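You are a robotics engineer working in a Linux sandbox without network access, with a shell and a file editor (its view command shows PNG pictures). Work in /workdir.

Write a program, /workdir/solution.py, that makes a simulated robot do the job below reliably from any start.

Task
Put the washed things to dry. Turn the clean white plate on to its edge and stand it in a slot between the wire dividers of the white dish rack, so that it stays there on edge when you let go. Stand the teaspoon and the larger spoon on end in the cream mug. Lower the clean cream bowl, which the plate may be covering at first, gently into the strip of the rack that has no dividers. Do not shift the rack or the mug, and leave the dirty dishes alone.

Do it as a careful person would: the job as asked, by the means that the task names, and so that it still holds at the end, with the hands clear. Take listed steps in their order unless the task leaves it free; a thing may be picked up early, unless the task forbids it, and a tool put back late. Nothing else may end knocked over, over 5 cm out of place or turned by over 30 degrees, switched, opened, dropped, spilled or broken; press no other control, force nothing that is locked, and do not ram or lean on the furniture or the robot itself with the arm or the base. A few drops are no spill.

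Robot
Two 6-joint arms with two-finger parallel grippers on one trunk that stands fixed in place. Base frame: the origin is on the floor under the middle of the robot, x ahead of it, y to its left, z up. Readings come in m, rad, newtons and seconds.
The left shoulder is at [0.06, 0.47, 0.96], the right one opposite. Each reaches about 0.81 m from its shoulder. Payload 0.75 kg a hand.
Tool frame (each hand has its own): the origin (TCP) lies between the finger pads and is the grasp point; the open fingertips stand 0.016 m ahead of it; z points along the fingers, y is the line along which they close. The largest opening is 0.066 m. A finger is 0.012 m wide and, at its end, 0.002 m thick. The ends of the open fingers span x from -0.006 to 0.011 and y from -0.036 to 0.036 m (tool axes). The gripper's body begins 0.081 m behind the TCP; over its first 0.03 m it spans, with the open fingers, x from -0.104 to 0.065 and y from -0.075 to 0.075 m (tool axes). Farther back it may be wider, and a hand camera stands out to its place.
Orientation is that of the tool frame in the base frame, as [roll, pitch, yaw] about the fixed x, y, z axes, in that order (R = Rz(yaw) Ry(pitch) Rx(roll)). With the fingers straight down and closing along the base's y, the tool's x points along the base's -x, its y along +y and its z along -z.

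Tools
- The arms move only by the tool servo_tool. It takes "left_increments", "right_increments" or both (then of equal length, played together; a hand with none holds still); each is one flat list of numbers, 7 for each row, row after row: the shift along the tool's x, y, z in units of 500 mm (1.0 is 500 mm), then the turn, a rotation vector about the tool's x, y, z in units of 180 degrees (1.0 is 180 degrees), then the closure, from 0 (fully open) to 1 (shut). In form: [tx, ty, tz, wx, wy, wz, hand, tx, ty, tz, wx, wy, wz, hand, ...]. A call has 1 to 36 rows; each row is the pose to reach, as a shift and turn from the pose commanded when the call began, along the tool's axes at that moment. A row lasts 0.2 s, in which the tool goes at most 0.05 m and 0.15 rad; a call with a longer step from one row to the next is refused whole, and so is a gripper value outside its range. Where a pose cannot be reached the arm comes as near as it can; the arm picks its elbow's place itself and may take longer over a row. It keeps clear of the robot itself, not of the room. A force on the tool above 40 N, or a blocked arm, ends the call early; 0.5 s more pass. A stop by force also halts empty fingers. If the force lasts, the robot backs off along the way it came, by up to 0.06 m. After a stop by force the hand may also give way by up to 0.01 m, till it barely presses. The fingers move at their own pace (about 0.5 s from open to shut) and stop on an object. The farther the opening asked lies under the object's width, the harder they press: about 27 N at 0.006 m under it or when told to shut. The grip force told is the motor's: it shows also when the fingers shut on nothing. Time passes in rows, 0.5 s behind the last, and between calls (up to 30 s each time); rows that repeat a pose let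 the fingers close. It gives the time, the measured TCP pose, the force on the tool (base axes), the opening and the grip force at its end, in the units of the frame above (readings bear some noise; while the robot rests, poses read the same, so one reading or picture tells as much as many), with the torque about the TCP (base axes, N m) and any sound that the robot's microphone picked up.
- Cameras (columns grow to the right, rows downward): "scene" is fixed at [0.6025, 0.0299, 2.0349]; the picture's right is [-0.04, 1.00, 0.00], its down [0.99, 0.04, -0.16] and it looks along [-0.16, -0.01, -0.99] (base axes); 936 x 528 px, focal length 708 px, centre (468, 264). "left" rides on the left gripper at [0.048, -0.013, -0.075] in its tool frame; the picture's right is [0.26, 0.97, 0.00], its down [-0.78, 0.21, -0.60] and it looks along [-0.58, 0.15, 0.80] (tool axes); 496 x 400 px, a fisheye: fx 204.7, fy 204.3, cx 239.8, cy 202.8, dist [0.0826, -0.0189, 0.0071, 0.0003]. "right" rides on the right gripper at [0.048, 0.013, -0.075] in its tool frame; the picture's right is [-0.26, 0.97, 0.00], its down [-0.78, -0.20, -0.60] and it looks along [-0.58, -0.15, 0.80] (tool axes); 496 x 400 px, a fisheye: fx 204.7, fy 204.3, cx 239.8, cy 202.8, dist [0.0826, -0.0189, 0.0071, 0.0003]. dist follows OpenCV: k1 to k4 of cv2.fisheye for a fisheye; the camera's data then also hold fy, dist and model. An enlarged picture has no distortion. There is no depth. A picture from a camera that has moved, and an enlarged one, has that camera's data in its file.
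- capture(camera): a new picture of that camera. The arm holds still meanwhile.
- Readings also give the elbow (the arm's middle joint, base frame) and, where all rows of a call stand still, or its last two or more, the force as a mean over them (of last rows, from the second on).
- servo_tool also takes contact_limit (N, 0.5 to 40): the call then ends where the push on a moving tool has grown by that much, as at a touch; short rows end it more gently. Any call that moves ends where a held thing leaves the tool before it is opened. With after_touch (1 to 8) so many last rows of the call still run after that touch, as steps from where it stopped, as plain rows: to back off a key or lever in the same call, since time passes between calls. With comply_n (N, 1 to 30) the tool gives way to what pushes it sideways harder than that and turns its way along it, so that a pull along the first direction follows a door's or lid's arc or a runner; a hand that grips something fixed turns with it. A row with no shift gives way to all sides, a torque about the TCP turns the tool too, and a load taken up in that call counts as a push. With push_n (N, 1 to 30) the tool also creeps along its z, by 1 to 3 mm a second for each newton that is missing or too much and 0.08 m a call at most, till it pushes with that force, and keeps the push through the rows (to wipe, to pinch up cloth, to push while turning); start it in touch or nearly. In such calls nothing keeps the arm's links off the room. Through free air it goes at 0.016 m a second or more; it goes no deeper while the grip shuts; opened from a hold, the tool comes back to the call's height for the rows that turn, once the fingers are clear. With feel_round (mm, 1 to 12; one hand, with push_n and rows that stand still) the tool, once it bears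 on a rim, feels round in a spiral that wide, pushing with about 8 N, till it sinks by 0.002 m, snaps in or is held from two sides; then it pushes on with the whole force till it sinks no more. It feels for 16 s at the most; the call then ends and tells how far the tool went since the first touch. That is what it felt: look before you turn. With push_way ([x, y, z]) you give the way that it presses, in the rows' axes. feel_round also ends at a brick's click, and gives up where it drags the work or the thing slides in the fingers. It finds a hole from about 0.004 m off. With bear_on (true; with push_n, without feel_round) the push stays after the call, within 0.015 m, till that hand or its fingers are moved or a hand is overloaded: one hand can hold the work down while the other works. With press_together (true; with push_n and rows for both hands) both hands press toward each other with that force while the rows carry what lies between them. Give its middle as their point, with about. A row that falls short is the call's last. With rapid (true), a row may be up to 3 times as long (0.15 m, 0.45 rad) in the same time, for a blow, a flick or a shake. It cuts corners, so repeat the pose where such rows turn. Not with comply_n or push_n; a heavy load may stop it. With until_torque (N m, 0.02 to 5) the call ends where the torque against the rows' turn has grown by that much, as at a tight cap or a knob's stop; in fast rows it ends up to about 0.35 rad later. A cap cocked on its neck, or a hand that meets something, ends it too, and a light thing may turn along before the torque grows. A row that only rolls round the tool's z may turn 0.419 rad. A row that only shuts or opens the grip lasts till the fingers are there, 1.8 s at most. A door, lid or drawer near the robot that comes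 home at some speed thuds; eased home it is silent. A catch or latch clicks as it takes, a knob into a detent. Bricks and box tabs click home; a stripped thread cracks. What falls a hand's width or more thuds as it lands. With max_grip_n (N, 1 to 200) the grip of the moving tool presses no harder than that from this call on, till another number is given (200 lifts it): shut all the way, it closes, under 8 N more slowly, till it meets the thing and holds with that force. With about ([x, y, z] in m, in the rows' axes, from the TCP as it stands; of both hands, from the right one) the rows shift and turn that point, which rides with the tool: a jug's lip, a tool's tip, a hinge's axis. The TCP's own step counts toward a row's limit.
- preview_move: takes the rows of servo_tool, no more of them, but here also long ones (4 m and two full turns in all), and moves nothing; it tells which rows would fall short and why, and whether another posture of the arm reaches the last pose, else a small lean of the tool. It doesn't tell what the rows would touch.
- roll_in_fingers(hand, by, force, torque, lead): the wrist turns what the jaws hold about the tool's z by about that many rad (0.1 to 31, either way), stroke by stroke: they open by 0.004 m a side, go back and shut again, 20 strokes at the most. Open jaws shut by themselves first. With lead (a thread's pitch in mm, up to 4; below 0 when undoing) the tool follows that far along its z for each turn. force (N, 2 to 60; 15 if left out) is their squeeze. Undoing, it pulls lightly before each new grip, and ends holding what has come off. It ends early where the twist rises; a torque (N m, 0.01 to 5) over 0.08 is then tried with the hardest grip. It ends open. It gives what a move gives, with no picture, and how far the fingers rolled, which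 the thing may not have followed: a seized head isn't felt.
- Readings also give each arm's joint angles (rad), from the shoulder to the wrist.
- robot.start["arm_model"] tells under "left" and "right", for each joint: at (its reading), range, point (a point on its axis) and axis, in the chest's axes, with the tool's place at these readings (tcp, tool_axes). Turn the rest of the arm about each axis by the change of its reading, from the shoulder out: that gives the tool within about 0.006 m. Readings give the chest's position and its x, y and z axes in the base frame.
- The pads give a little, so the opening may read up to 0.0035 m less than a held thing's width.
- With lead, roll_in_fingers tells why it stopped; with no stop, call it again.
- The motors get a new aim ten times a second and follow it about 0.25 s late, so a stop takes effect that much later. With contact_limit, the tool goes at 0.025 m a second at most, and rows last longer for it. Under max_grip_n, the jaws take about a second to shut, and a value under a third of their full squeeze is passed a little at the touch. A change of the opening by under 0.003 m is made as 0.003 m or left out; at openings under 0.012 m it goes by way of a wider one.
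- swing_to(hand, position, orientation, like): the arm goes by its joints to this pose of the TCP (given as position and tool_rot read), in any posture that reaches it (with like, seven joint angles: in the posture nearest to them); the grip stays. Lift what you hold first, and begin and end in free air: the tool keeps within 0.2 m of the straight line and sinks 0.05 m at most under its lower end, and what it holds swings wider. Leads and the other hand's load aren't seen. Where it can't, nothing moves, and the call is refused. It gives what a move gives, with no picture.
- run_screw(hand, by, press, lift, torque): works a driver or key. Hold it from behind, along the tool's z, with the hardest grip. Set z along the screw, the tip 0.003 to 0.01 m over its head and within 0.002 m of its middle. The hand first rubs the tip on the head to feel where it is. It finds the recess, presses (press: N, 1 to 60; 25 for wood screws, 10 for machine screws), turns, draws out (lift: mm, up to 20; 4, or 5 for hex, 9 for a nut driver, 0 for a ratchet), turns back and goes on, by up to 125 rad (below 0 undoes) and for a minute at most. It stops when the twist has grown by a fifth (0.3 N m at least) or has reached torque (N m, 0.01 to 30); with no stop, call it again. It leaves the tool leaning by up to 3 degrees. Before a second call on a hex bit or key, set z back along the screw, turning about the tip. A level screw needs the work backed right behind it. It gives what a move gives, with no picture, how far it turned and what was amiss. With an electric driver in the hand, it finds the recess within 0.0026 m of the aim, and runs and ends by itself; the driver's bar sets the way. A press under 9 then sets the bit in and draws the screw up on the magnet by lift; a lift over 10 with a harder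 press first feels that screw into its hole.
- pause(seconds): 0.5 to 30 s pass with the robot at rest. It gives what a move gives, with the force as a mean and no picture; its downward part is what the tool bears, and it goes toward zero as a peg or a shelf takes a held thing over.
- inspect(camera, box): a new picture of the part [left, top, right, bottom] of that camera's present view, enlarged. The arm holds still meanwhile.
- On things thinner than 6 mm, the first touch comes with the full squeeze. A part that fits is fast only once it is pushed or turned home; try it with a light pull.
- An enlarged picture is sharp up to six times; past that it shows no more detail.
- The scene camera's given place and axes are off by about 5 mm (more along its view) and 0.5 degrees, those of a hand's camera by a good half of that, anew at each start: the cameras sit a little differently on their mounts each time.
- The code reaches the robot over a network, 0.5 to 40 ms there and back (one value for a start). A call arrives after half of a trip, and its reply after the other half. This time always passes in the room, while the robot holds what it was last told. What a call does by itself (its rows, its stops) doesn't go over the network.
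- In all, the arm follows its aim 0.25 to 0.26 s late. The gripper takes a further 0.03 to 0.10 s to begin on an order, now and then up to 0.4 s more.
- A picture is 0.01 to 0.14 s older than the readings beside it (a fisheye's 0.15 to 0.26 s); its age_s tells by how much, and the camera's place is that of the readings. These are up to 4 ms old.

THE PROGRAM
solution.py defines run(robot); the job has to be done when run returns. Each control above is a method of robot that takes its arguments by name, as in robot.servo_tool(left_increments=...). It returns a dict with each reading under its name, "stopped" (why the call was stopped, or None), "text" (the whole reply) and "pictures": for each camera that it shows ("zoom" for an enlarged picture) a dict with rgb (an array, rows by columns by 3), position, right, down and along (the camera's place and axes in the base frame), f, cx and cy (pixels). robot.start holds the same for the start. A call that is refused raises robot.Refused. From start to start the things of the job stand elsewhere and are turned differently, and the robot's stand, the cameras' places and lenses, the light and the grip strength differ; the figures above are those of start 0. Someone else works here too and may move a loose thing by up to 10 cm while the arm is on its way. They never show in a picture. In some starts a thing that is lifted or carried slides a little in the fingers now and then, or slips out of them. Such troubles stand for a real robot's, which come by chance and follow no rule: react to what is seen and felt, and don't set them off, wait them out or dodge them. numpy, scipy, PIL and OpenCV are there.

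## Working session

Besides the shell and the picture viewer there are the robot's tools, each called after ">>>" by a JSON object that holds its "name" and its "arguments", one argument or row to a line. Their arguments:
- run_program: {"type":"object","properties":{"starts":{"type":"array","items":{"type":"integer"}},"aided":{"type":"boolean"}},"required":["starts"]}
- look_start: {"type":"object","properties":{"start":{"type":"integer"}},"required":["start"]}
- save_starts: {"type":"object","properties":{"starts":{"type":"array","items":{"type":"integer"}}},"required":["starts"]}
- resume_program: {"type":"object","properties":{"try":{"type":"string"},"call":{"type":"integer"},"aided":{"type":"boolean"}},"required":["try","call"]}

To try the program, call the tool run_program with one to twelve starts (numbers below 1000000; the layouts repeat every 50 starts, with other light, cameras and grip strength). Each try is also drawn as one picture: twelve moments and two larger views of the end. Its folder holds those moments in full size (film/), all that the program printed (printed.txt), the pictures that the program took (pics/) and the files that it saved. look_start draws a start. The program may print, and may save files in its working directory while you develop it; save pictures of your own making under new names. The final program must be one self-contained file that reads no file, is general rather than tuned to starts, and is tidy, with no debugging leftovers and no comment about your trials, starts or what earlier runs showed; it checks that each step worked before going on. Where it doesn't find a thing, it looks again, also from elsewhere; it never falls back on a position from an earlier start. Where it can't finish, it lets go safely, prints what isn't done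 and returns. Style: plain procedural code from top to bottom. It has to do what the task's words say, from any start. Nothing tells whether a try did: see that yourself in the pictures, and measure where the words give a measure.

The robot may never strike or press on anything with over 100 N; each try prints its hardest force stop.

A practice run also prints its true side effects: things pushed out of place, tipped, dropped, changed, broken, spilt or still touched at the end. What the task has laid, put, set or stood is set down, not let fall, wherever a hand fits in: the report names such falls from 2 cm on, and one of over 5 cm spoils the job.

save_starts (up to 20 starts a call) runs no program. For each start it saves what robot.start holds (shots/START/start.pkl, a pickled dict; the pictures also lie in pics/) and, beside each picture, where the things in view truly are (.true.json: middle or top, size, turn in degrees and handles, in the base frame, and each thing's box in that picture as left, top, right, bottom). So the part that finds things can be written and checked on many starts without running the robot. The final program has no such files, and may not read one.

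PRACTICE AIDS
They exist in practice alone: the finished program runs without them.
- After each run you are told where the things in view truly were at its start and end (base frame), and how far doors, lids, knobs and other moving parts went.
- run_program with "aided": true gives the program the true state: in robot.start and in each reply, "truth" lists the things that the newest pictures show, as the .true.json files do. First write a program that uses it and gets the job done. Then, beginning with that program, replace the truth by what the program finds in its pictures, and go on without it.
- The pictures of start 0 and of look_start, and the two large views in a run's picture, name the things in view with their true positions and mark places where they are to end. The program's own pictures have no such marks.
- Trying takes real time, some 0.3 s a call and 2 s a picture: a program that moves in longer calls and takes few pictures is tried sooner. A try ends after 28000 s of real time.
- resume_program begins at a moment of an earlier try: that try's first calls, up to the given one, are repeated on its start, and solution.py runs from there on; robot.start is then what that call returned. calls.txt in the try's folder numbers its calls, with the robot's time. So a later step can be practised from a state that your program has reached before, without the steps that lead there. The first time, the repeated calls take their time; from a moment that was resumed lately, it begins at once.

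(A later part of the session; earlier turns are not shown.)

```bash
cd /workdir && cat src/1_base.py src/0_shapes.py
```

```text
"""Puts the washed things to dry: plate on edge in the rack, spoons in the mug, bowl in the rack.

Things are found by fitting outlines to pictures. The rack's wires tell where a camera truly is,
which corrects the arm's readings. Grips, resting places and routes are searched for against a
model of the hand and of the things. Poses are 4 x 4 matrices, lengths metres, angles radians.
"""
from functools import cache, partial
from types import SimpleNamespace

import cv2
import numpy as np
from scipy.spatial.transform import Rotation

X, Y, Z = 0, 1, 2
DEG = np.pi / 180
COUNTER = 0.9
RANDOM = np.random.default_rng(0)


class Trouble(Exception):
    """A step did not work."""


# ---------------------------------------------------------------------------------- geometry

def shift(x=0.0, y=0.0, z=0.0):
    offset = np.stack(np.broadcast_arrays(x, y, z), -1)
    pose = np.tile(np.eye(4), offset.shape[:-1] + (1, 1))
    pose[..., :3, 3] = offset
    return pose


def turn(axis, angle):
    i, j = (axis + 1) % 3, (axis + 2) % 3
    pose = np.tile(np.eye(4), np.shape(angle) + (1, 1))
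    pose[..., i, i] = pose[..., j, j] = np.cos(angle)
    pose[..., j, i], pose[..., i, j] = np.sin(angle), -np.sin(angle)
    return pose


def nudge(pose, step):
    """The pose shifted by step[:3] and turned about its own origin by step[3:], in base axes."""
    spin = Rotation.from_rotvec(step[..., 3:]).as_matrix() @ pose[..., :3, :3]
    moved = shift(*(pose[..., :3, 3] + step[..., :3]).T)
    moved[..., :3, :3] = spin
    return moved


def difference(pose, other):
    """The step that nudges the other pose on to this one."""
    spin = Rotation.from_matrix(pose[:3, :3] @ other[:3, :3].T).as_rotvec()
    return np.r_[pose[:3, 3] - other[:3, 3], spin]


def carry(pose, points):
    return points @ pose[..., :3, :3].swapaxes(-1, -2) + pose[..., None, :3, 3]


def length(vectors):
    return np.linalg.norm(vectors, axis=-1)


def excess(value):
    return np.maximum(value, 0)


def search(cost, low, high, tries=600, rounds=40, size=40):
    """Differential evolution: the cheapest parameters between low and high, and their cost."""
    pool = RANDOM.uniform(low, high, (tries, len(low)))
    pool[0] = (np.array(low) + high) / 2
    value = np.concatenate([cost(part.T) for part in np.array_split(pool, 1 + tries // 300)])
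    keep = np.argsort(value)[:size]
    pool, value = pool[keep], value[keep]
    for _ in range(rounds):
        leaders = pool[RANDOM.choice(np.argsort(value)[:size // 5], size)]
        one, two = pool[RANDOM.integers(size, size=(2, size))]
        trial = pool + RANDOM.uniform(0.3, 0.9, (size, 1)) * (leaders - pool + one - two)
        trial = np.clip(trial, low, high)
        tried = cost(trial.T)
        better = tried < value
        pool[better], value[better] = trial[better], tried[better]
    return pool[value.argmin()], value.min()


# ---------------------------------------------------------------------------------- the arms

UPPER_ARM, ELBOW_OFFSET = np.hypot(0.06, 0.3), np.arctan2(0.06, 0.3)
FOREARM, HAND, WIDEST = 0.3, 0.1997, 0.066
LOWEST = np.array([-2.9, -1.6, 0.55, -2.9, 0.3, -2.9])
HIGHEST = np.array([2.9, 1.15, 3.0, 2.9, 2.08, 2.9])
# An arm's error is an offset for each joint and a shift of the shoulder.
NO_ERROR = np.zeros(9)
LIKELY_ERROR = np.r_[[0.5 * DEG] * 3, [2.2 * DEG] * 3, 0.01, 0.01, 0.004]

# Balls (x, y, z, radius) that fill a finger, from its inner face, and the rest of the hand.
FINGER = np.array([(0, .0015, .0135, .0025), (.007, .0015, .0135, .0025), (.004, .004, .001, .007),
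                   (.0045, .007, -.012, .01), (.004, .011, -.028, .014), (.004, .013, -.045, .018),
                   (.003, .014, -.065, .022)])
PALM = np.array([(x, y, -.093, .022) for x in (-.017, .014) for y in (-.056, -.028, 0, .028, .056)]
                + [(x, y, -.083, .01) for x in (-.026, 0, .023) for y in (-.068, .068)]
                + [(-.087, 0, -.117, .036), (-.05, 0, -.12, .03), (.052, -.013, -.08, .018),
                   (.052, .013, -.08, .018), (.045, 0, -.11, .025)]
                + [(0, 0, z, .04) for z in (-.13, -.165, -.2, -.235)])


def forward(arm, joints, error=NO_ERROR):
    """The forearm's frame at the elbow and the tool's pose for joint readings (..., 6)."""
    base, lift, bend, twist, pitch, roll = np.moveaxis(joints + error[:6], -1, 0)
    upper_arm = shift(*arm.shoulder + error[6:]) @ turn(Z, base) @ turn(Y, lift)
    elbow = upper_arm @ shift(0.06, 0, 0.3) @ turn(Y, bend)
    wrist = elbow @ shift(z=FOREARM) @ turn(Z, twist) @ turn(Y, pitch) @ turn(Z, roll)
    return elbow, wrist @ shift(z=HAND)


def solve(arm, tool, error=NO_ERROR):
    """The joint readings for a tool pose. Out of reach, the elbow overshoots its limit."""
    wrist = tool[..., :3, 3] - HAND * tool[..., :3, 2]
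    x, y, z = np.moveaxis(wrist - arm.shoulder - error[6:], -1, 0)
    span = (x * x + y * y + z * z - UPPER_ARM ** 2 - FOREARM ** 2) / (2 * UPPER_ARM * FOREARM)
    fold = np.arccos(np.clip(span, -1, 1))
    base, bend = np.arctan2(y, x), fold + ELBOW_OFFSET
    lift = np.arctan2(np.hypot(x, y), z) - ELBOW_OFFSET
    lift = lift - np.arctan2(FOREARM * np.sin(fold), UPPER_ARM + FOREARM * np.cos(fold))
    rest = turn(Y, -lift - bend) @ turn(Z, -base) @ tool
    twist = np.arctan2(rest[..., 1, 2], rest[..., 0, 2])
    pitch = np.arccos(np.clip(rest[..., 2, 2], -1, 1))
    roll = np.arctan2(rest[..., 2, 1], -rest[..., 2, 0])
    return np.stack([base, lift, bend - excess(span - 1), twist, pitch, roll], -1) - error[:6]


def hand_balls(opening):
    finger = FINGER + [0, opening / 2, 0, 0]
    return np.vstack([finger, finger * [1, -1, 1, 1], PALM])


def take_reading(arm, reply):
    arm.read = shift(*reply[arm.side + "_position"])
    arm.read[:3, :3] = Rotation.from_euler("xyz", reply[arm.side + "_tool_rot"]).as_matrix()
    arm.width = reply[arm.side + "_gripper_width"]


def true_pose(arm):
    return forward(arm, solve(arm, arm.read), arm.error)[1]


def learn_error(arm, hand):
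    """Changes the arm's error in the likeliest way that explains a sighting of the hand."""
    joints, believed = solve(arm, arm.read), true_pose(arm)
    slope = np.array([difference(forward(arm, joints, arm.error + probe)[1], believed)
                      for probe in 0.01 * np.diag(LIKELY_ERROR)]).T / 0.01
    arm.error = arm.error + LIKELY_ERROR * (np.linalg.pinv(slope) @ difference(hand, believed))


def follow(arm, poses):
    """Commands these tool poses one after the other."""
    for first in range(0, len(poses), 18):
        part = poses[first:first + 18]
        rows = np.linalg.inv(arm.aim) @ part
        rows = np.c_[rows[:, :3, 3] / 0.5, Rotation.from_matrix(rows[:, :3, :3]).as_rotvec() / np.pi,
                     np.full(len(part), 1 - arm.opening / WIDEST)]
        try:
            reply = arm.robot.servo_tool(**{arm.side + "_increments": rows.ravel().tolist()})
        except arm.robot.Refused as refusal:
            raise Trouble(f"a move of the {arm.side} arm was refused: {refusal}") from refusal
        take_reading(arm, reply)
        arm.aim = part[-1]
        if reply["stopped"] or "out of reach" in reply["text"]:
            arm.aim = arm.read
            raise Trouble(f"the {arm.side} arm {reply['stopped'] or 'fell short'}")


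def slide(arm, goal, stride=0.02):
    """Moves straight to a true pose. The soft arm trails its command, so it goes by the reading."""
    step = difference(forward(arm, solve(arm, goal, arm.error))[1], arm.read)
    count = int(max(length(step[:3]) / stride, length(step[3:]) / 0.08)) + 1
    follow(arm, nudge(arm.aim, np.outer(np.r_[1:count + 1, count] / count, step)))


def settle(arm, goal, stride=0.02):
    """Slides to a true pose and makes up for what is missing."""
    for _ in range(4):
        slide(arm, goal, stride)
        miss = difference(goal, true_pose(arm))
        if length(miss[:3]) < 0.0025 and length(miss[3:]) < 1.5 * DEG:
            break


def set_grip(arm, opening):
    arm.opening = opening
    follow(arm, np.array([arm.aim] * 3))


# ---------------------------------------------------------------------------------- the things
# Frames: the rack's and the mug's lie on the counter under their middles, x toward the dividers or
# the handle. The plate's and the bowl's lie in the middle of the rim, z out of the hollow. A
# spoon's lies on the counter under its middle, x toward its bowl.

def strokes(corners, spacing):
    """A line through corners, cut into short strokes (count, 2, 3)."""
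    corners = np.array(corners, float)
    run = np.r_[0, length(np.diff(corners, axis=0)).cumsum()]
    cuts = np.linspace(0, run[-1], int(run[-1] / spacing) + 2)
    points = np.stack([np.interp(cuts, run, column) for column in corners.T], -1)
    return np.stack([points[:-1], points[1:]], 1)


def ring(radius, z, count):
    angle = np.linspace(0, 2 * np.pi, count + 1)
    points = np.c_[radius * np.cos(angle), radius * np.sin(angle), np.full(count + 1, z)]
    return np.stack([points[:-1], points[1:]], 1)


def rack_wires():
    wires = []
    for a, b, z in ((.157, .207, .122), (.1553, .2052, .073), (.1518, .2017, .022)):
        for side in (-1, 1):
            wires += [strokes([(side * a, -.18, z), (side * a, .18, z)], .03),
                      strokes([(-.13, side * b, z), (.13, side * b, z)], .02)]
    wires += [strokes([(a, -.19, .0184), (a, .19, .0184)], .05) for a in (-.088, -.003, .099)]
    for b in np.r_[-.175, -.145, DIVIDERS]:
        wires.append(strokes([(-.135, b, .0214), (.135, b, .0214)], .05))
        wires += [strokes([(side * .1506, b, .035), (side * .1566, b, .115)], .05) for side in (-1, 1)]
    for b in DIVIDERS:
        wires.append(strokes([(.015, b, .0905), (.081, b, .0905)], .025))
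        wires += [strokes([(a, b, .03), (a, b, .07)], .05) for a in (-.003, .099)]
    return np.vstack(wires)


def spoon_outline(scale):
    """The edges of a spoon's handle and of its bowl."""
    along, height, half_width = SPOON_SHAPE.T * scale
    sides = [np.c_[along, side * half_width, height] for side in (1, -1)]
    neck = half_width[1:].argmin() + 1
    handle = np.vstack([sides[0][neck::-1], sides[1][:neck + 1]])
    bowl = np.vstack([sides[0][neck + 1:], sides[1][:neck:-1]])
    return [strokes(handle, 0.005 * scale), strokes(bowl, 0.004 * scale)]


def spoon_probes(scale):
    """Points left of, on and right of a spoon's handle, and inside, near and round its bowl's rim."""
    along, height, half_width = SPOON_SHAPE.T * scale
    places = np.linspace(along[1], along[6], 24)
    handle = [np.c_[places, share * np.interp(places, along, half_width) + gap, np.interp(places, along, height)]
              for share, gap in ((-1, -0.005), (-0.5, 0), (0.5, 0), (1, 0.005))]
    bowl = [ring(1, 1, 24)[:, 0] * (scale * np.array([0.029 * share, 0.019 * share, 0.012]) + [gap, gap, 0])
            + [0.065 * scale, 0, 0] for share, gap in ((0.45, 0), (0.85, 0), (1, 0.004))]
    return np.array(handle + bowl)


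DIVIDERS = -0.095 + 0.03 * np.arange(10)
# Place along the large spoon, height over the counter and half width.
SPOON_SHAPE = np.array([(-94.5, 2, 2.5), (-90.5, 2, 5), (-80, 2.5, 5.4), (-55, 4, 5.4), (-30, 8, 4.4),
                        (0, 13, 3.1), (27, 16, 2.3), (35, 14, 3.5), (40, 14, 11), (50, 13, 17.3),
                        (60, 12.5, 19.3), (70, 12, 18.7), (80, 11.5, 15.8), (90, 11, 9.3),
                        (94.5, 11, 3.5)]) / 1000
SPOON_SCALE = {"teaspoon": 0.74, "spoon": 1.0}
OUTLINES = {"rack": [rack_wires()],
            "plate": [ring(0.0995, -0.001, 90)],
            "bowl": [ring(0.0748, -0.002, 72)],
            "mug": [np.vstack([ring(0.0394, 0.094, 40), ring(0.0356, 0.094, 40)])],
            "teaspoon": spoon_outline(SPOON_SCALE["teaspoon"]),
            "spoon": spoon_outline(SPOON_SCALE["spoon"])}
MUG_HANDLE = np.vstack([strokes([(.045, y, .083), (.055, y, .082), (.066, y, .072), (.071, y, .055),
                                 (.066, y, .04)], 0.003) for y in (-0.007, 0.007)])
PROBES = {name: spoon_probes(scale) for name, scale in SPOON_SCALE.items()}


def filling(*rings):
    """Balls (x, y, z, radius) that stand for a round thing, from rings (radius, z, count, thickness)."""
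    return np.vstack([np.c_[ring(r, z, count)[:, 0], np.full(count, size)] for r, z, count, size in rings])


BALLS = {"plate": filling((.096, -.003, 24, .004), (.06, -.015, 8, .005)),
         "bowl": filling((.071, -.004, 20, .004), (.058, -.03, 12, .007), (.03, -.06, 6, .006)),
         "mug": filling((.036, .002, 12, .004), (.036, .092, 12, .004)),
         "rack": np.array([(a, b, z, .003) for a in np.linspace(-.16, .16, 5) for b in np.linspace(-.21, .21, 5)
                           for z in (.015, .125)]),
         **{name: scale * np.insert(SPOON_SHAPE[[0, 3, 5, 7, 10, 13]], 1, 0, axis=1)
            for name, scale in SPOON_SCALE.items()}}
```

```bash
cd /workdir && cat src/2_plan.py src/2b_moves.py
```

```text
# ---------------------------------------------------------------------------------- planning

def solid(one, two):
    """Distance to the body that lies inside two surfaces which meet at right angles."""
    return np.hypot(excess(one), excess(two)) + np.minimum(np.maximum(one, two), 0)


def distance_to(name, x, y, z):
    """Distance from points, given in a thing's own frame, to that thing."""
    if name == "rack":
        outline = solid(abs(x) - 0.135, abs(y) - 0.185) - 0.02
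        dividers = solid(solid(abs(x - 0.048) - 0.053, abs(y - 0.04) - 0.137), z - 0.093)
        return np.minimum(solid(abs(outline) - 0.005, z - 0.125), dividers)
    if name == "mug":
        handle = solid(solid(abs(x - 0.058) - 0.02, abs(y) - 0.007), z - 0.088)
        return np.minimum(solid(abs(np.hypot(x, y) - 0.037) - 0.002, z - 0.095), handle)
    if name == "plate":
        return solid(np.hypot(x, y) - 0.1, abs(z + 0.01) - 0.01)
    if name == "bowl":
        return solid(np.hypot(x, y) - 0.075 - 0.3 * np.minimum(z, 0), abs(z + 0.034) - 0.034)
    along, height, half_width = SPOON_SHAPE.T * SPOON_SCALE[name]
    flat = solid(abs(x) - along[-1], abs(y) - np.interp(x, along, half_width))
    return solid(flat, abs(z - np.interp(x, along, height)) - 0.002)


def clearance(world, arm, points, skip):
    """Distance from points to the nearest thing, the other arm or the unexamined surroundings."""
    x, y, z = np.moveaxis(points, -1, 0)
    gap = solid(0.55 - x, COUNTER + 0.6 - z)
    if "room" not in skip:
        gap = np.minimum(gap, solid(np.minimum(world.left_limit - y, world.middle[X] + 0.3 - x), z - COUNTER - 0.28))
    if "counter" not in skip:
        gap = np.minimum(gap, z - COUNTER)
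    for name, pose in world.things.items():
        if name not in skip and name != arm.holds:
            local = carry(np.linalg.inv(pose), points)
            gap = np.minimum(gap, distance_to(name, *np.moveaxis(local, -1, 0)))
    for other in world.arms:
        column = np.hypot(x - other.shoulder[X], y - other.shoulder[Y]) - 0.05
        gap = np.minimum(gap, solid(column, z - other.shoulder[Z] - 0.03))
        if other is not arm:
            elbow = forward(other, solve(other, other.read))[0]
            for centre, radius in ((other.read @ shift(z=-0.11), 0.14), (elbow @ shift(z=0.22), 0.1),
                                   (elbow @ shift(z=0.05), 0.1)):
                gap = np.minimum(gap, length(points - centre[:3, 3]) - radius)
    return gap


def crowding(world, arm, tool, balls, margin, skip=()):
    """How far balls that ride on the tool come inside the margin round things. Near misses count more."""
    gap = (clearance(world, arm, carry(tool, balls[:, :3]), skip) - balls[:, 3]).min(-1)
    return excess(margin - gap) + 3 * excess(margin / 3 - gap)


def strain(world, arm, joints):
    """How far joint angles pass their limits or bring the forearm near things, in about metres."""
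    forearm = np.array([(0, 0, z, 0.045) for z in (0.1, 0.17, 0.24)])
    beyond = (excess(LOWEST - joints) + excess(joints - HIGHEST)).sum(-1)
    return 0.15 * beyond + crowding(world, arm, forward(arm, joints, arm.error)[0], forearm, 0.02)


def posture_cost(world, arm, poses):
    """The cost of going straight through tool poses (steps, candidates, 4, 4)."""
    joints = solve(arm, np.array(poses), arm.error)
    jumps = excess(abs(np.diff(joints, axis=0)) - 0.7).sum((0, -1))
    effort = abs(joints[0] - solve(arm, arm.aim)).sum(-1)
    stretch = excess(1 - joints[..., 2]).mean(0)  # A straight elbow turns friction into false force.
    return strain(world, arm, joints).max(0) + 0.02 * jumps + 0.0002 * effort + 0.01 * stretch


def outer_balls(arm):
    """The balls of the hand as it is, and of what it holds."""
    balls = hand_balls(max(arm.opening, arm.width))
    if not arm.holds:
        return balls
    load = BALLS[arm.holds]
    return np.vstack([balls, np.c_[carry(arm.grip, load[:, :3]), load[:, 3]]])


def travel(world, arm, goal):
    """Goes through free air to a true pose, by a route in joint space that keeps clear."""
    ends = np.array([solve(arm, arm.aim), solve(arm, goal, arm.error)])
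    balls = outer_balls(arm)

    def route(bends, count):
        share = np.linspace(0, 1, count)[:, None]
        waves = np.sin(share * np.pi * [1, 2])
        return ends[0] + share * (ends[1] - ends[0]) + waves @ bends.T.reshape(-1, 2, 6)

    def hazards(bends, margin):
        joints = route(bends, 24)
        tool = forward(arm, joints, arm.error)[1]
        near = crowding(world, arm, tool, balls, margin)
        return near + strain(world, arm, joints) + load_strain(arm.holds, arm.grip, tool)

    def cost(bends):
        return (hazards(bends, 0.035) ** 2).mean(-1) ** 0.5 + 0.002 * length(bends.T)

    bends = np.zeros(12)
    for reach in (0.5, 1.2, None):
        standing = hazards(bends, 0.015)[0, [0, -1]].max()
        if hazards(bends, 0.015).max() <= standing + 0.003:
            break
        if reach is None:
            raise Trouble(f"the {arm.side} arm found no clear route")
        limit = reach * np.r_[np.ones(6), np.full(6, 0.5)]
        bends = search(cost, -limit, limit, tries=300, rounds=50)[0]
    fine = route(bends, 400)[0]
    poses = forward(arm, fine)[1]
    pace = 0.7 if arm.holds else 1.0
    effort = np.maximum(length(np.diff(poses[:, :3, 3], axis=0)) / 0.04,
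                        abs(np.diff(fine, axis=0)).sum(-1) / 0.14).cumsum() / pace
    marks = np.linspace(0, effort[-1], int(effort[-1]) + 2)[1:]
    follow(arm, poses[np.r_[np.searchsorted(effort, marks[:-1]) + 1, -1, -1]])


def load_strain(name, grip, tool):
    """A plate twists between the pads unless it hangs under them; a bowl is kept upright."""
    if name == "plate":
        lever = tool[..., Z, X] * grip[..., Z, 3] - tool[..., Z, Z] * grip[..., X, 3]
        return excess(abs(lever) - 0.028)
    if name == "bowl":
        return 0.2 * excess(np.cos(20 * DEG) - (tool @ grip)[..., Z, Z])
    return np.zeros(tool.shape[:-2])


def look_over(world, arm, target, distance=0.36, slant=(0.0, 0.0)):
    """Brings the hand's camera over a point, as near to the given slant as the arm can reach."""
    def pose(ahead, aside, back):
        facing = turn(X, aside) @ turn(Y, np.pi - ahead)
        return shift(*target) @ facing @ shift(-arm.mount[X, 3], 0, -arm.mount[Z, 3] - back)

    def cost(choice):
        ahead, aside, back = choice
        tool = pose(*choice)
        wish = np.hypot(ahead - slant[0], aside - slant[1]) + 4 * abs(back - distance)
        near = crowding(world, arm, tool, outer_balls(arm), 0.05)
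        return posture_cost(world, arm, [tool]) + near + 0.005 * wish

    travel(world, arm, pose(*search(cost, [-0.3, -0.9, 0.2], [1.1, 0.9, 0.5], 300, 20)[0]))


# The ranges from which a grip (place, tilt, lean, give) and a resting place (place, spin, roll,
# drop) are chosen. The sign of one more number chooses between two ways round.
GRIP_RANGE = {"plate": [(-4, 4), (18 * DEG, 18 * DEG), (-10 * DEG, 10 * DEG), (0, 28 * DEG)],
              "bowl": [(-4, 4), (13 * DEG, 17 * DEG), (-30 * DEG, 30 * DEG), (0, 0)],
              "teaspoon": [(-0.04, 0.012), (-30 * DEG, 30 * DEG), (-35 * DEG, 45 * DEG), (-0.4, 0.4)],
              "spoon": [(-0.05, 0.018), (-30 * DEG, 30 * DEG), (-25 * DEG, 45 * DEG), (-0.3, 0.3)]}
REST_RANGE = {"plate": [(-0.49, 8.49), (-4, 4), (0, 12 * DEG), (0, 0)],
              "bowl": [(-0.12, 0.12), (-4, 4), (0, 0), (0, 0)],
              "teaspoon": [(10 * DEG, 34 * DEG), (-4, 4), (-50 * DEG, 50 * DEG), (0, 0.03)],
              "spoon": [(10 * DEG, 24 * DEG), (-4, 4), (-50 * DEG, 50 * DEG), (0, 0.03)]}
EASY_SPOON_GRIP = (-0.033, 0, 8 * DEG, 0, -1)
OPENING = {"plate": 0.036, "bowl": 0.03, "teaspoon": 0.022, "spoon": 0.027}


def grip_on(name, choice, shut=True):
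    """The tool's pose in a thing's frame. As the fingers shut, the thing may give by an angle."""
    place, tilt, lean, give, side = choice
    give = 0 if shut else give
    facing = turn(Z, np.where(side < 0, 0, np.pi))
    if name in SPOON_SCALE:
        dip = 0.016 * np.cos(lean) + 0.006 * abs(np.sin(lean)) + 0.01 * abs(np.sin(tilt))
        return shift(place) @ turn(Z, give) @ turn(X, tilt) @ shift(z=dip) @ turn(Y, np.pi - lean) @ facing
    if name == "plate":
        rim = shift(-0.094, 0, -0.005) @ turn(Y, np.pi / 2 + tilt + give)
    else:
        rim = shift(-0.0715, 0, -0.007) @ turn(Y, np.pi - tilt)
    return turn(Z, place) @ rim @ turn(X, lean) @ turn(Z, np.pi / 2) @ facing


def way_to_grip(name, pose, choice):
    """Tool poses before the thing, nearly on it, on it, a little over it and well over it."""
    tool = pose @ grip_on(name, choice, shut=False)
    before = tool @ shift(z=-0.07 if name == "plate" else -0.1)
    return np.array([before, tool @ shift(z=-0.03), tool, shift(z=0.04) @ tool, shift(z=0.085) @ tool])


def on_end(name, lean, roll):
    """A spoon's pose as it stands on the tip of its bowl and leans toward x."""
    tip, height, _ = SPOON_SHAPE[-1] * SPOON_SCALE[name]
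    return turn(Y, lean + np.pi / 2) @ turn(X, roll + np.pi) @ shift(-tip, 0, -height)


def way_to_rest(world, name, choice):
    """The thing's poses over its resting place, on the way in and at rest."""
    place, spin, roll, drop, side = choice
    if name == "plate":  # The rim enters in the middle of the slot, then makes room for the foot.
        slot = world.things["rack"] @ shift(0.044, DIVIDERS[0] + 0.015 + 0.03 * np.round(place), 0.022)
        slot = slot @ turn(Z, np.where(side < 0, 0, np.pi))
        standing = shift(z=0.1) @ turn(X, -np.pi / 2) @ turn(Z, spin)
        return np.array([slot @ shift(0, aside, up) @ turn(X, -share * roll) @ standing
                         for aside, up, share in ((0, 0.088, 1), (0.004, 0.045, 0.4), (0.009, 0, 0))])
    if name == "bowl":  # The rim passes the rack's wall before the bowl gets wide at the dividers.
        midway = DIVIDERS[0] + 0.015 + 0.03 * np.round((place - DIVIDERS[0] - 0.015) / 0.03)
        return np.array([world.things["rack"] @ shift(across, midway, 0.092 + up) @ turn(Z, spin)
                         for across, up in ((-0.07, 0.115), (-0.071, 0.045), (-0.076, 0))])
    mug = shift(*world.things["mug"][:3, 3]) @ turn(Z, spin)
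    return np.array([mug @ shift(ahead * np.tan(place), 0, up) @ on_end(name, place, roll)
                     for ahead, up in ((-0.015, 0.125), (-0.02, 0.07), (drop - 0.035, drop + 0.012))])


def grip_cost(world, arm, name, pose, choice):
    place, tilt, lean, give, _ = choice
    way = way_to_grip(name, pose, choice)
    balls = hand_balls(OPENING[name])
    tips = balls[:, Z] > -0.02
    near = np.maximum(crowding(world, arm, way, balls[tips], 0.012, (name, "counter")),
                      crowding(world, arm, way, balls[~tips], 0.022, (name,)))
    cost = near.max(0) + 0.2 * near.mean(0) + posture_cost(world, arm, way) + 0.004 * lean ** 2 + 0.02 * abs(give)
    if name in SPOON_SCALE:  # Tilted fingertips meet over the counter, and may miss a low handle.
        height = np.interp(place, *SPOON_SHAPE.T[:2] * SPOON_SCALE[name])
        cost += 0.01 * tilt ** 2 + 2 * excess(0.0045 + 0.012 * abs(np.sin(tilt)) - height)
        held = way[2] @ np.linalg.inv(grip_on(name, choice))
        cost += crowding(world, arm, held, BALLS[name], 0, (name, "counter"))
    return cost


def rest_cost(world, arm, name, grip, choice):
    """The grip is the thing's pose in the tool's frame."""
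    place, _, roll, drop, _ = choice
    way = way_to_rest(world, name, choice)
    tools = way @ np.linalg.inv(grip)
    tools = np.concatenate([tools, tools[-1:] @ shift(z=-0.07)])
    near = crowding(world, arm, tools, hand_balls(OPENING[name]), 0.018, (name,))
    load = crowding(world, arm, way, BALLS[name], 0.03, (name, "rack", "mug", "counter", *SPOON_SCALE))
    cost = near.max(0) + 0.2 * near.mean(0) + load.max(0) + load_strain(name, grip, tools).max(0)
    if name == "plate":  # The bowl will need a spot within reach, well away from the plate.
        spots = carry(world.things["rack"], shift(-0.076, np.arange(-0.11, 0.11, 0.03))[:, :3, 3])
        aside = abs(carry(np.linalg.inv(way[-1]), spots)[..., Z])
        cost += 0.3 * (excess(length(spots - arm.shoulder) - 0.58) + excess(0.15 - aside)).min(-1)
        cost += 0.01 * roll + 0.003 * (abs(place - 4) > 3.5)
    return cost + 0.15 * drop + excess(drop - 0.01) + posture_cost(world, arm, tools)


def spot_cost(world, spot):
    """A spoon is laid only on bare counter, no farther out than the rack and the mug stand."""
    patch = carry(spot, np.array([(x, y, 0) for x in np.linspace(-0.09, 0.09, 7) for y in (-0.02, 0.02)]))
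    bare = np.median([sample(view.roomy, pixels_of(view, patch.reshape(-1, 14, 3))) for view in world.survey], 0)
    beyond = excess(world.middle[X] - 0.13 - patch[..., X]) + excess(patch[..., X] - world.things["mug"][X, 3] - 0.03)
    return 0.2 * excess(0.5 - bare).max(-1).reshape(spot.shape[:-2]) + beyond.max(-1)


def choose(cost, *ranges):
    """The best of a few searches, and its cost."""
    low, high = np.vstack([[*part, (-1, 1)] for part in ranges]).T
    return min((search(cost, low, high, 1500, 60) for _ in range(4)), key=lambda found: found[1])


def plan_grip(world, arm, name, may_detour):
    """A grip from which a thing can be put in its place. A spoon that lies too cramped for that
    gets some other grip, and a roomier spot to be laid on first."""
    pose = world.things[name]

    def direct_cost(choice):
        grip = np.linalg.inv(grip_on(name, choice[:5]))
        return grip_cost(world, arm, name, pose, choice[:5]) + rest_cost(world, arm, name, grip, choice[5:])

    def spot_for(choice):
        return shift(choice[5], choice[6]) @ pose @ turn(Z, choice[7])

    def detour_cost(choice):
        spot = spot_for(choice)
        grips = ((pose, choice[:5]), (spot, choice[:5]), (spot, EASY_SPOON_GRIP))
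        return 0.003 + spot_cost(world, spot) + sum(grip_cost(world, arm, name, *grip) for grip in grips)

    (choice, cost), spot = choose(direct_cost, GRIP_RANGE[name], REST_RANGE[name]), None
    if may_detour and name in SPOON_SCALE and cost > 0.007:
        detour, price = choose(detour_cost, GRIP_RANGE[name], [(-0.2, 0.2), (-0.25, 0.25), (-2, 2)])
        if price < cost:
            choice, cost, spot = detour, price, spot_for(detour)
    if cost > 0.1:
        raise Trouble(f"there is no room to take the {name}")
    return choice[:5], spot
```

```bash
cd /workdir && cat src/3_see.py src/4_find.py
```

```text
# ---------------------------------------------------------------------------------- pictures

def make_view(picture, pose=None):
    """A picture with its camera's pose, which by default is the one that the robot tells."""
    if pose is None:
        pose = shift(*picture["position"])
        axes = np.array([picture["right"], picture["down"], picture["along"]]).T
        pose[:3, :3] = Rotation.from_matrix(axes).as_matrix()
    return SimpleNamespace(picture=picture, image=picture["rgb"].astype(np.float32), pose=pose, fields={})


def project(view, points):
    """Pixels, as column + 1j * row, of points in the camera's frame."""
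    lens = view.picture
    x, y, z = np.moveaxis(points.astype(np.float32), -1, 0)
    if lens.get("model") == "fisheye":
        radius = np.hypot(x, y) + 1e-9
        angle = np.arctan2(radius, z)
        scale = angle / radius * np.polyval(np.r_[lens["dist"][::-1], 1].astype(np.float32), angle * angle)
    else:
        scale = 1 / np.maximum(z, 1e-3)
    pixels = lens["f"] * x * scale + lens["cx"] - 0.5
    return (pixels + 1j * (lens.get("fy", lens["f"]) * y * scale + lens["cy"] - 0.5)).astype(np.complex64)


def pixels_of(view, points):
    return project(view, carry(np.linalg.inv(view.pose), points))


def sample(image, pixels):
    return cv2.remap(image, pixels.real.copy(), pixels.imag.copy(), cv2.INTER_LINEAR)


def line_field(image, blur, wires):
    """Where edges, or bright wires, run: their direction at double angle, and what isn't dark."""
    smooth = cv2.GaussianBlur(image, (0, 0), blur)
    if wires:
        xx, yy, xy = (cv2.Sobel(smooth[..., 2], -1, *order) for order in ((2, 0), (0, 2), (1, 1)))
        lines = xx - yy + 2j * xy
        lines *= np.clip(-(xx + yy) / (abs(lines) + 1e-6) + 0.5, 0, 1)
    else:
        lines = -((cv2.Sobel(smooth, -1, 1, 0) + 1j * cv2.Sobel(smooth, -1, 0, 1)) ** 2).sum(-1)
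        lines /= np.sqrt(abs(lines)) + 1e-6
    grey = image.mean(-1)
    lit = cv2.dilate(np.uint8(grey > 0.4 * np.percentile(grey, 90)), np.ones((7, 7))) > 0
    lines *= lit / (abs(lines) + 2 * np.median(abs(lines[lit])) + 1e-6) if lit.any() else 0
    return np.dstack([lines.real, lines.imag, lit]).astype(np.float32)


def agreement(view, outline, poses, blur=1.0):
    """How well an outline at each of these poses lies on the picture's lines, from 0 to 1."""
    kind = blur, outline is OUTLINES["rack"][0]
    if kind not in view.fields:
        view.fields[kind] = line_field(view.image, *kind)
    to_camera = (np.linalg.inv(view.pose) @ poses).reshape(-1, 4, 4).astype(np.float32)
    ends = project(view, carry(to_camera, outline.reshape(-1, 3).astype(np.float32)))
    found = sample(view.fields[kind], (ends[:, ::2] + ends[:, 1::2]) / 2)
    way = (ends[:, 1::2] - ends[:, ::2]) ** 2
    match = (found[..., 0] * way.real + found[..., 1] * way.imag) / (abs(way) + 0.1)
    return match.sum(-1) / np.maximum(found[..., 2].sum(-1), 0.6 * len(outline))


def likeness(views, parts, blur, poses):
    """Agreement over several pictures, in which an outline's worst part counts most."""
    scores = np.mean([[agreement(view, part, poses, blur) for part in parts] for view in views], 0)
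    return (scores.mean(0) + scores.min(0)) / 2


def mark_bare_counter(world, view):
    """Notes for each pixel how much it looks like bare counter. Rack and mug count as not bare."""
    grey = cv2.GaussianBlur(view.image, (0, 0), 0.6).mean(-1)
    usual = np.log(np.median(grey[grey >= 0.4 * np.percentile(grey, 90)]) + 12)
    local = np.log(cv2.medianBlur(np.uint8(grey), 61) + np.float32(12))
    odd = abs(np.log(grey + 12) - np.where(abs(local - usual) < 0.3, local, usual))
    view.bare = excess(1 - 2 * odd).astype(np.float32)
    for name in {"rack", "mug"} & set(world.things):
        points = carry(np.linalg.inv(view.pose) @ world.things[name], BALLS[name][:, :3])
        pixels = project(view, points[points[:, Z] > 0.02])
        if len(pixels):
            hull = cv2.convexHull(np.int32(np.clip(np.c_[pixels.real, pixels.imag], -1e4, 1e4)))
            cv2.fillConvexPoly(view.bare, hull, 0)
    view.roomy = cv2.blur(view.bare, (15, 15))


def spoon_likeness(view, name, poses):
    """How well a spoon lying at each of these poses explains the edges and the gap in the counter."""
    pixels = pixels_of(view, carry(poses.reshape(-1, 4, 4), PROBES[name].reshape(-1, 3)))
    bare = sample(view.bare, pixels).reshape(-1, 7, 24)
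    thirds = bare[:, :4].reshape(-1, 4, 3, 8)
    handle = thirds[:, ::3].mean(-1).min(1) - thirds[:, 1:3].min(1).mean(-1)
    bowl = np.sort(bare[:, 6])[:, 12:].mean(-1) - bare[:, 4:6].mean(-1).max(1)
    contrast = np.c_[handle, bowl, bowl]
    return (contrast.mean(1) + contrast.min(1)) / 4 + likeness([view], OUTLINES[name], 1.0, poses) / 2


def fit(score, poses_for, spread, tries=600, rounds=40):
    """The best scoring pose of those that parameters within the spread give, and its score."""
    spread = np.array(spread)

    def cost(choice):
        return 0.03 * ((choice.T / spread) ** 2).mean(-1) - score(poses_for(choice))

    pose = poses_for(search(cost, -spread, spread, tries, rounds)[0])
    return pose, score(pose)[0]


def scan(view, name, height, middle, reach):
    """The likeliest level poses of a thing within reach of a point, along x and along y."""
    step = 0.004 if name == "rack" else 0.003
    count, border = int(2 * reach / step), int(length(np.vstack(OUTLINES[name])[..., :2]).max() / step) + 4
    offsets = step * np.arange(-border, count + border) - reach
    xs, ys = np.meshgrid(middle[X] + offsets, middle[Y] + offsets, indexing="ij")

    @cache
    def layer(z):
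        pixels = pixels_of(view, np.dstack([xs, ys, np.full_like(xs, height + z)]))
        if name in SPOON_SCALE:
            return sample(cv2.GaussianBlur(view.bare, (0, 0), 1), pixels)
        field = line_field(sample(cv2.GaussianBlur(view.image, (0, 0), 0.8), pixels), 0.8, name == "rack")
        return field[..., 0] + 1j * field[..., 1]

    def mean_at(points, weights):
        cells = np.round(points[:, :2] / step).astype(int) + border
        return sum((layer(round(z / 0.006) * 0.006)[i:i + count, j:j + count] * weight).real
                   for (i, j), z, weight in zip(cells, points[:, Z], weights)) / len(points)

    def score_at(yaw):
        if name in SPOON_SCALE:
            bare = [mean_at(row[::2], np.ones(12, np.float32)) for row in carry(turn(Z, yaw), PROBES[name])]
            handle = np.minimum(bare[0], bare[3]) - (bare[1] + bare[2]) / 2
            bowl = 0.3 + 0.6 * bare[6] - (bare[4] + bare[5]) / 2
            return (handle + bowl) / 2 + np.minimum(handle, bowl)
        outline = OUTLINES[name][0]
        level = carry(turn(Z, yaw), outline[abs(outline[:, 1, Z] - outline[:, 0, Z]) < 0.003][::2])
        way = level[:, 1] - level[:, 0]
        return mean_at(level.mean(1), np.exp(-2j * np.arctan2(way[:, X], way[:, Y])).astype(np.complex64))

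    yaws = np.arange(0, 360, {"rack": 2, "teaspoon": 4, "spoon": 3}.get(name, 360)) * DEG
    scores = np.array([score_at(yaw) for yaw in yaws])
    best = scores.max(0)
    peaks = np.argwhere((best == cv2.dilate(best, np.ones((5, 5)))) & (best > 0))
    peaks = peaks[np.argsort(-best[tuple(peaks.T)])[:8 if name in SPOON_SCALE else 4]]
    return [shift(*middle[:2] + step * peak - reach, height) @ turn(Z, yaws[scores[:, peak[0], peak[1]].argmax()])
            for peak in peaks]


# ---------------------------------------------------------------------------------- finding

# The heights at which a thing's frame is looked for, and the score from which it counts as seen.
HEIGHTS = {"plate": (COUNTER + 0.082, COUNTER + 0.02), "bowl": (COUNTER + 0.068,)}
SEEN = {"plate": 0.4, "bowl": 0.4, "mug": 0.42, "teaspoon": 0.33, "spoon": 0.37}
# Where a hand's camera looks at its side of the counter: ahead, outward and its two slants.
STATIONS = [(-0.1, 0.35, 0.25, 0), (-0.06, 0.35, 0.4, 0.45), (0.02, 0.35, 0.25, 0), (-0.06, 0.33, 0.4, -0.4),
            (-0.1, 0.5, 0.3, 0), (0.04, 0.48, 0.25, 0.2), (0.02, 0.28, 0.15, -0.2)]


def calibrate_mount(arm, picture):
    """Where the hand's camera sits on the tool, from the outline of the open fingertips."""
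    flip = [1, -arm.outward, 1]
    near = [(.012, .042, -.002), (.0086, .033, .016), (-.0018, .033, .016), (-.0024, .0325, -.009)]
    far = [(.012, -.0419, -.0045), (.0083, -.033, .016), (-.0019, -.033, .016), (-.0066, -.0337, -.002)]
    tips = np.vstack([strokes(pair, 0.002) for tip in (near, far) for pair in zip(tip, tip[1:])]) * flip
    view = make_view(picture)
    view.image = 40 * np.log(view.image + 10)
    view.pose = np.linalg.inv(arm.read) @ view.pose
    view.pose[:3, 3] = np.array([0.0482, 0.0128, -0.0747]) * flip
    offset, _ = fit(partial(likeness, [view], [tips], 0.8), lambda step: shift(*step), [0.008, 0.008, 0.012], 6000)
    return np.linalg.inv(offset) @ view.pose


def enlarge(robot, camera, pose, points):
    """An enlarged view of what lies between these points, from a camera whose pose may be given."""
    whole = make_view(robot.start["pictures"][camera], pose)
    pixels = pixels_of(whole, points)
    size = np.array(whole.image.shape[1::-1])
    low = np.clip([pixels.real.min(), pixels.imag.min()], 0, size - 60)
    high = np.clip([pixels.real.max(), pixels.imag.max()], low + 60, size)
    reply = robot.inspect(camera=camera, box=[int(edge) for edge in (*low, *high)])
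    return make_view(reply["pictures"]["zoom"], pose)


def close_up(arm, centre, radius):
    """A view through the hand's camera, enlarged round a point."""
    points = centre + radius * np.vstack([np.eye(3), -np.eye(3)])
    return enlarge(arm.robot, arm.side, true_pose(arm) @ arm.mount, points)


def find_rack(world):
    """Looks for the rack with the scene camera, first between the arms and then all round."""
    for reach in (0.3, 0.45):
        corners = np.array([(0.45 + x, y, z) for x in (-reach, reach) for y in (-0.1 - reach, 0.1 + reach)
                            for z in (COUNTER, COUNTER + 0.13)])
        view = enlarge(world.robot, "scene", None, corners)
        pose, score = max((fit(partial(likeness, [view], OUTLINES["rack"], 2), lambda step: nudge(guess, step.T),
                               [0.03] * 3 + [0.12, 0.12, 0.08], 4000, 100)
                           for guess in scan(view, "rack", COUNTER, corners.mean(0), reach)),
                          key=lambda found: found[1])
        if score > 0.3:
            if length(pose[Z, :2]) < 2.3 * DEG:
                pose = shift(*pose[:2, 3], COUNTER) @ turn(Z, np.arctan2(pose[Y, X], pose[X, X]))
            world.things["rack"] = pose
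            return
        for arm in world.arms:
            stand_by(world, arm)
    raise Trouble("the rack is not to be seen")


def stand_by(world, arm):
    """Takes a hand up and out of the way, to its own side."""
    look_over(world, arm, world.middle + [-0.04, 0.42 * arm.outward, 0], 0.4, (0.25, 0))


def glance(world, arm, reach=0.018, swing=0.045):
    """The hand camera's whole view. If that shows the rack, the arm's readings are corrected by it."""
    hand, rack = true_pose(arm), world.things["rack"]
    view = make_view(arm.robot.capture(camera=arm.side)["pictures"][arm.side], hand @ arm.mount)
    seen, score = fit(partial(likeness, [view], OUTLINES["rack"], 1.5),
                      lambda step: hand @ np.linalg.inv(nudge(hand, step.T)) @ rack,
                      [reach] * 3 + [swing] * 3, 12000, 100)
    view.shows_rack = score > 0.4
    if view.shows_rack:
        learn_error(arm, rack @ np.linalg.inv(seen) @ hand)
        view.pose = true_pose(arm) @ arm.mount
    return view


def orient(world, arm):
    """Finds the error of an arm's readings from a view of the whole rack."""
    for ahead, outward in ((-0.05, 0.08), (-0.08, 0.14), (-0.02, 0.11)):
        look_over(world, arm, world.things["rack"][:3, 3] + [ahead, outward * arm.outward, 0.03], 0.4, (0.25, 0))
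        if glance(world, arm, 0.028, 0.12).shows_rack:
            return stand_by(world, arm)
    raise Trouble(f"the {arm.side} camera does not show the rack")


def refine(view, name, guess, reach):
    """The pose near the guess at which a thing fits the view best, and its score."""
    if name in SPOON_SCALE:
        return fit(partial(spoon_likeness, view, name), lambda step: shift(*step[:2]) @ guess @ turn(Z, step[2]),
                   [reach, reach, 8 * reach], int(3e6 * reach ** 2), 20)
    score = partial(likeness, [view], OUTLINES[name], 1.2)
    pose, value = fit(score, lambda step: shift(*step) @ guess, [reach, reach, 0.004 if name == "mug" else 0.01], 2000)
    if name != "mug":
        tipped = fit(score, lambda step: shift(*step[:3]) @ pose @ turn(X, step[3]) @ turn(Y, step[4]),
                     [0.008, 0.008, 0.02, 0.25, 0.25], 2000, 60)
        if tipped[1] > value + 0.08:
            return tipped
    return pose, value


def recognise(world, views, name, middle):
    """Notes the pose of a thing on which two of the views agree best, if they do."""
    best, least = None, SEEN[name]
    for view in views:
        mark_bare_counter(world, view)
    guesses = [(view, guess) for view in views for height in HEIGHTS.get(name, [COUNTER])
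               for guess in scan(view, name, height, middle, 0.3)]
    for view, guess in guesses:
        pose, score = refine(view, name, guess, 0.008)
        if score > least and crowding(world, world.arms[0], pose, BALLS[name], -0.001, ("counter", "room")) == 0:
            fits = [refine(other, name, pose, 0.008) for other in views]
            score = np.sort([value for _, value in fits])[-2:].mean()
            if score > least:
                best, least, best_fits = pose, score, fits
    if best is None:
        return
    if name == "mug":
        spins = turn(Z, np.arange(0, 360, 3) * DEG)
        votes = sum(value * agreement(view, MUG_HANDLE, pose @ spins) for view, (pose, value) in zip(views, best_fits))
        best = best @ spins[votes.argmax()]
    world.things[name] = best


def find(world, arm, name):
    """Looks for a thing, and for its neighbours, from ever more places."""
    names = ("plate", "bowl") if name in HEIGHTS else ("mug", "spoon", "teaspoon")
    names = [other for other in names if other == name or other not in (*world.placed, arm.holds)]
    views = world.survey = []
    for ahead, outward, *slant in STATIONS:
        target = world.middle + [ahead, outward * arm.outward, 0.01]
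        look_over(world, arm, target, 0.4, (slant[0], -arm.outward * slant[1]))
        glance(world, arm)
        views.append(close_up(arm, target + [0.04, 0, 0], 0.21))
        if len(views) in (3, 5, 7):
            for other in names:
                world.things.pop(other, None)
            for other in names:
                recognise(world, views, other, world.middle + [0, 0.4 * arm.outward, 0])
            if name in world.things and (name in HEIGHTS or "mug" in world.things):
                if name in HEIGHTS:
                    world.left_limit = world.things[name][Y, 3] + 0.19
                return
    raise Trouble(f"the {'mug' if name in world.things else name} is not to be seen")


def sight(world, view, name):
    """Tells if a view from nearby shows a thing about where it was, and notes where exactly."""
    mark_bare_counter(world, view)
    pose, score = refine(view, name, world.things[name], 0.018)
    if score > SEEN[name] - 0.08:
        world.things[name] = pose
    return score > SEEN[name] - 0.08


def measure_grip(arm, views):
    """Finds how the held thing has slid or twisted between the pads, and tells if it was seen."""
    hand, name = true_pose(arm), arm.holds
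    spread = {"plate": [1e-4, 1e-4, 0.012, 0.08, 0.8, 1e-3], "bowl": [0.01, 0.002, 0.012, 0.25, 0.5, 0.05]}
    seen, score = fit(partial(likeness, views, OUTLINES[name], 1.2),
                      lambda step: hand @ nudge(np.eye(4), step.T) @ arm.grip,
                      spread.get(name, [0.02, 0.003, 0.01, 0.05, 0.7, 0.08]), 12000, 80)
    if score > 0.25:
        arm.grip = np.linalg.inv(hand) @ seen
    return score > 0.25
```

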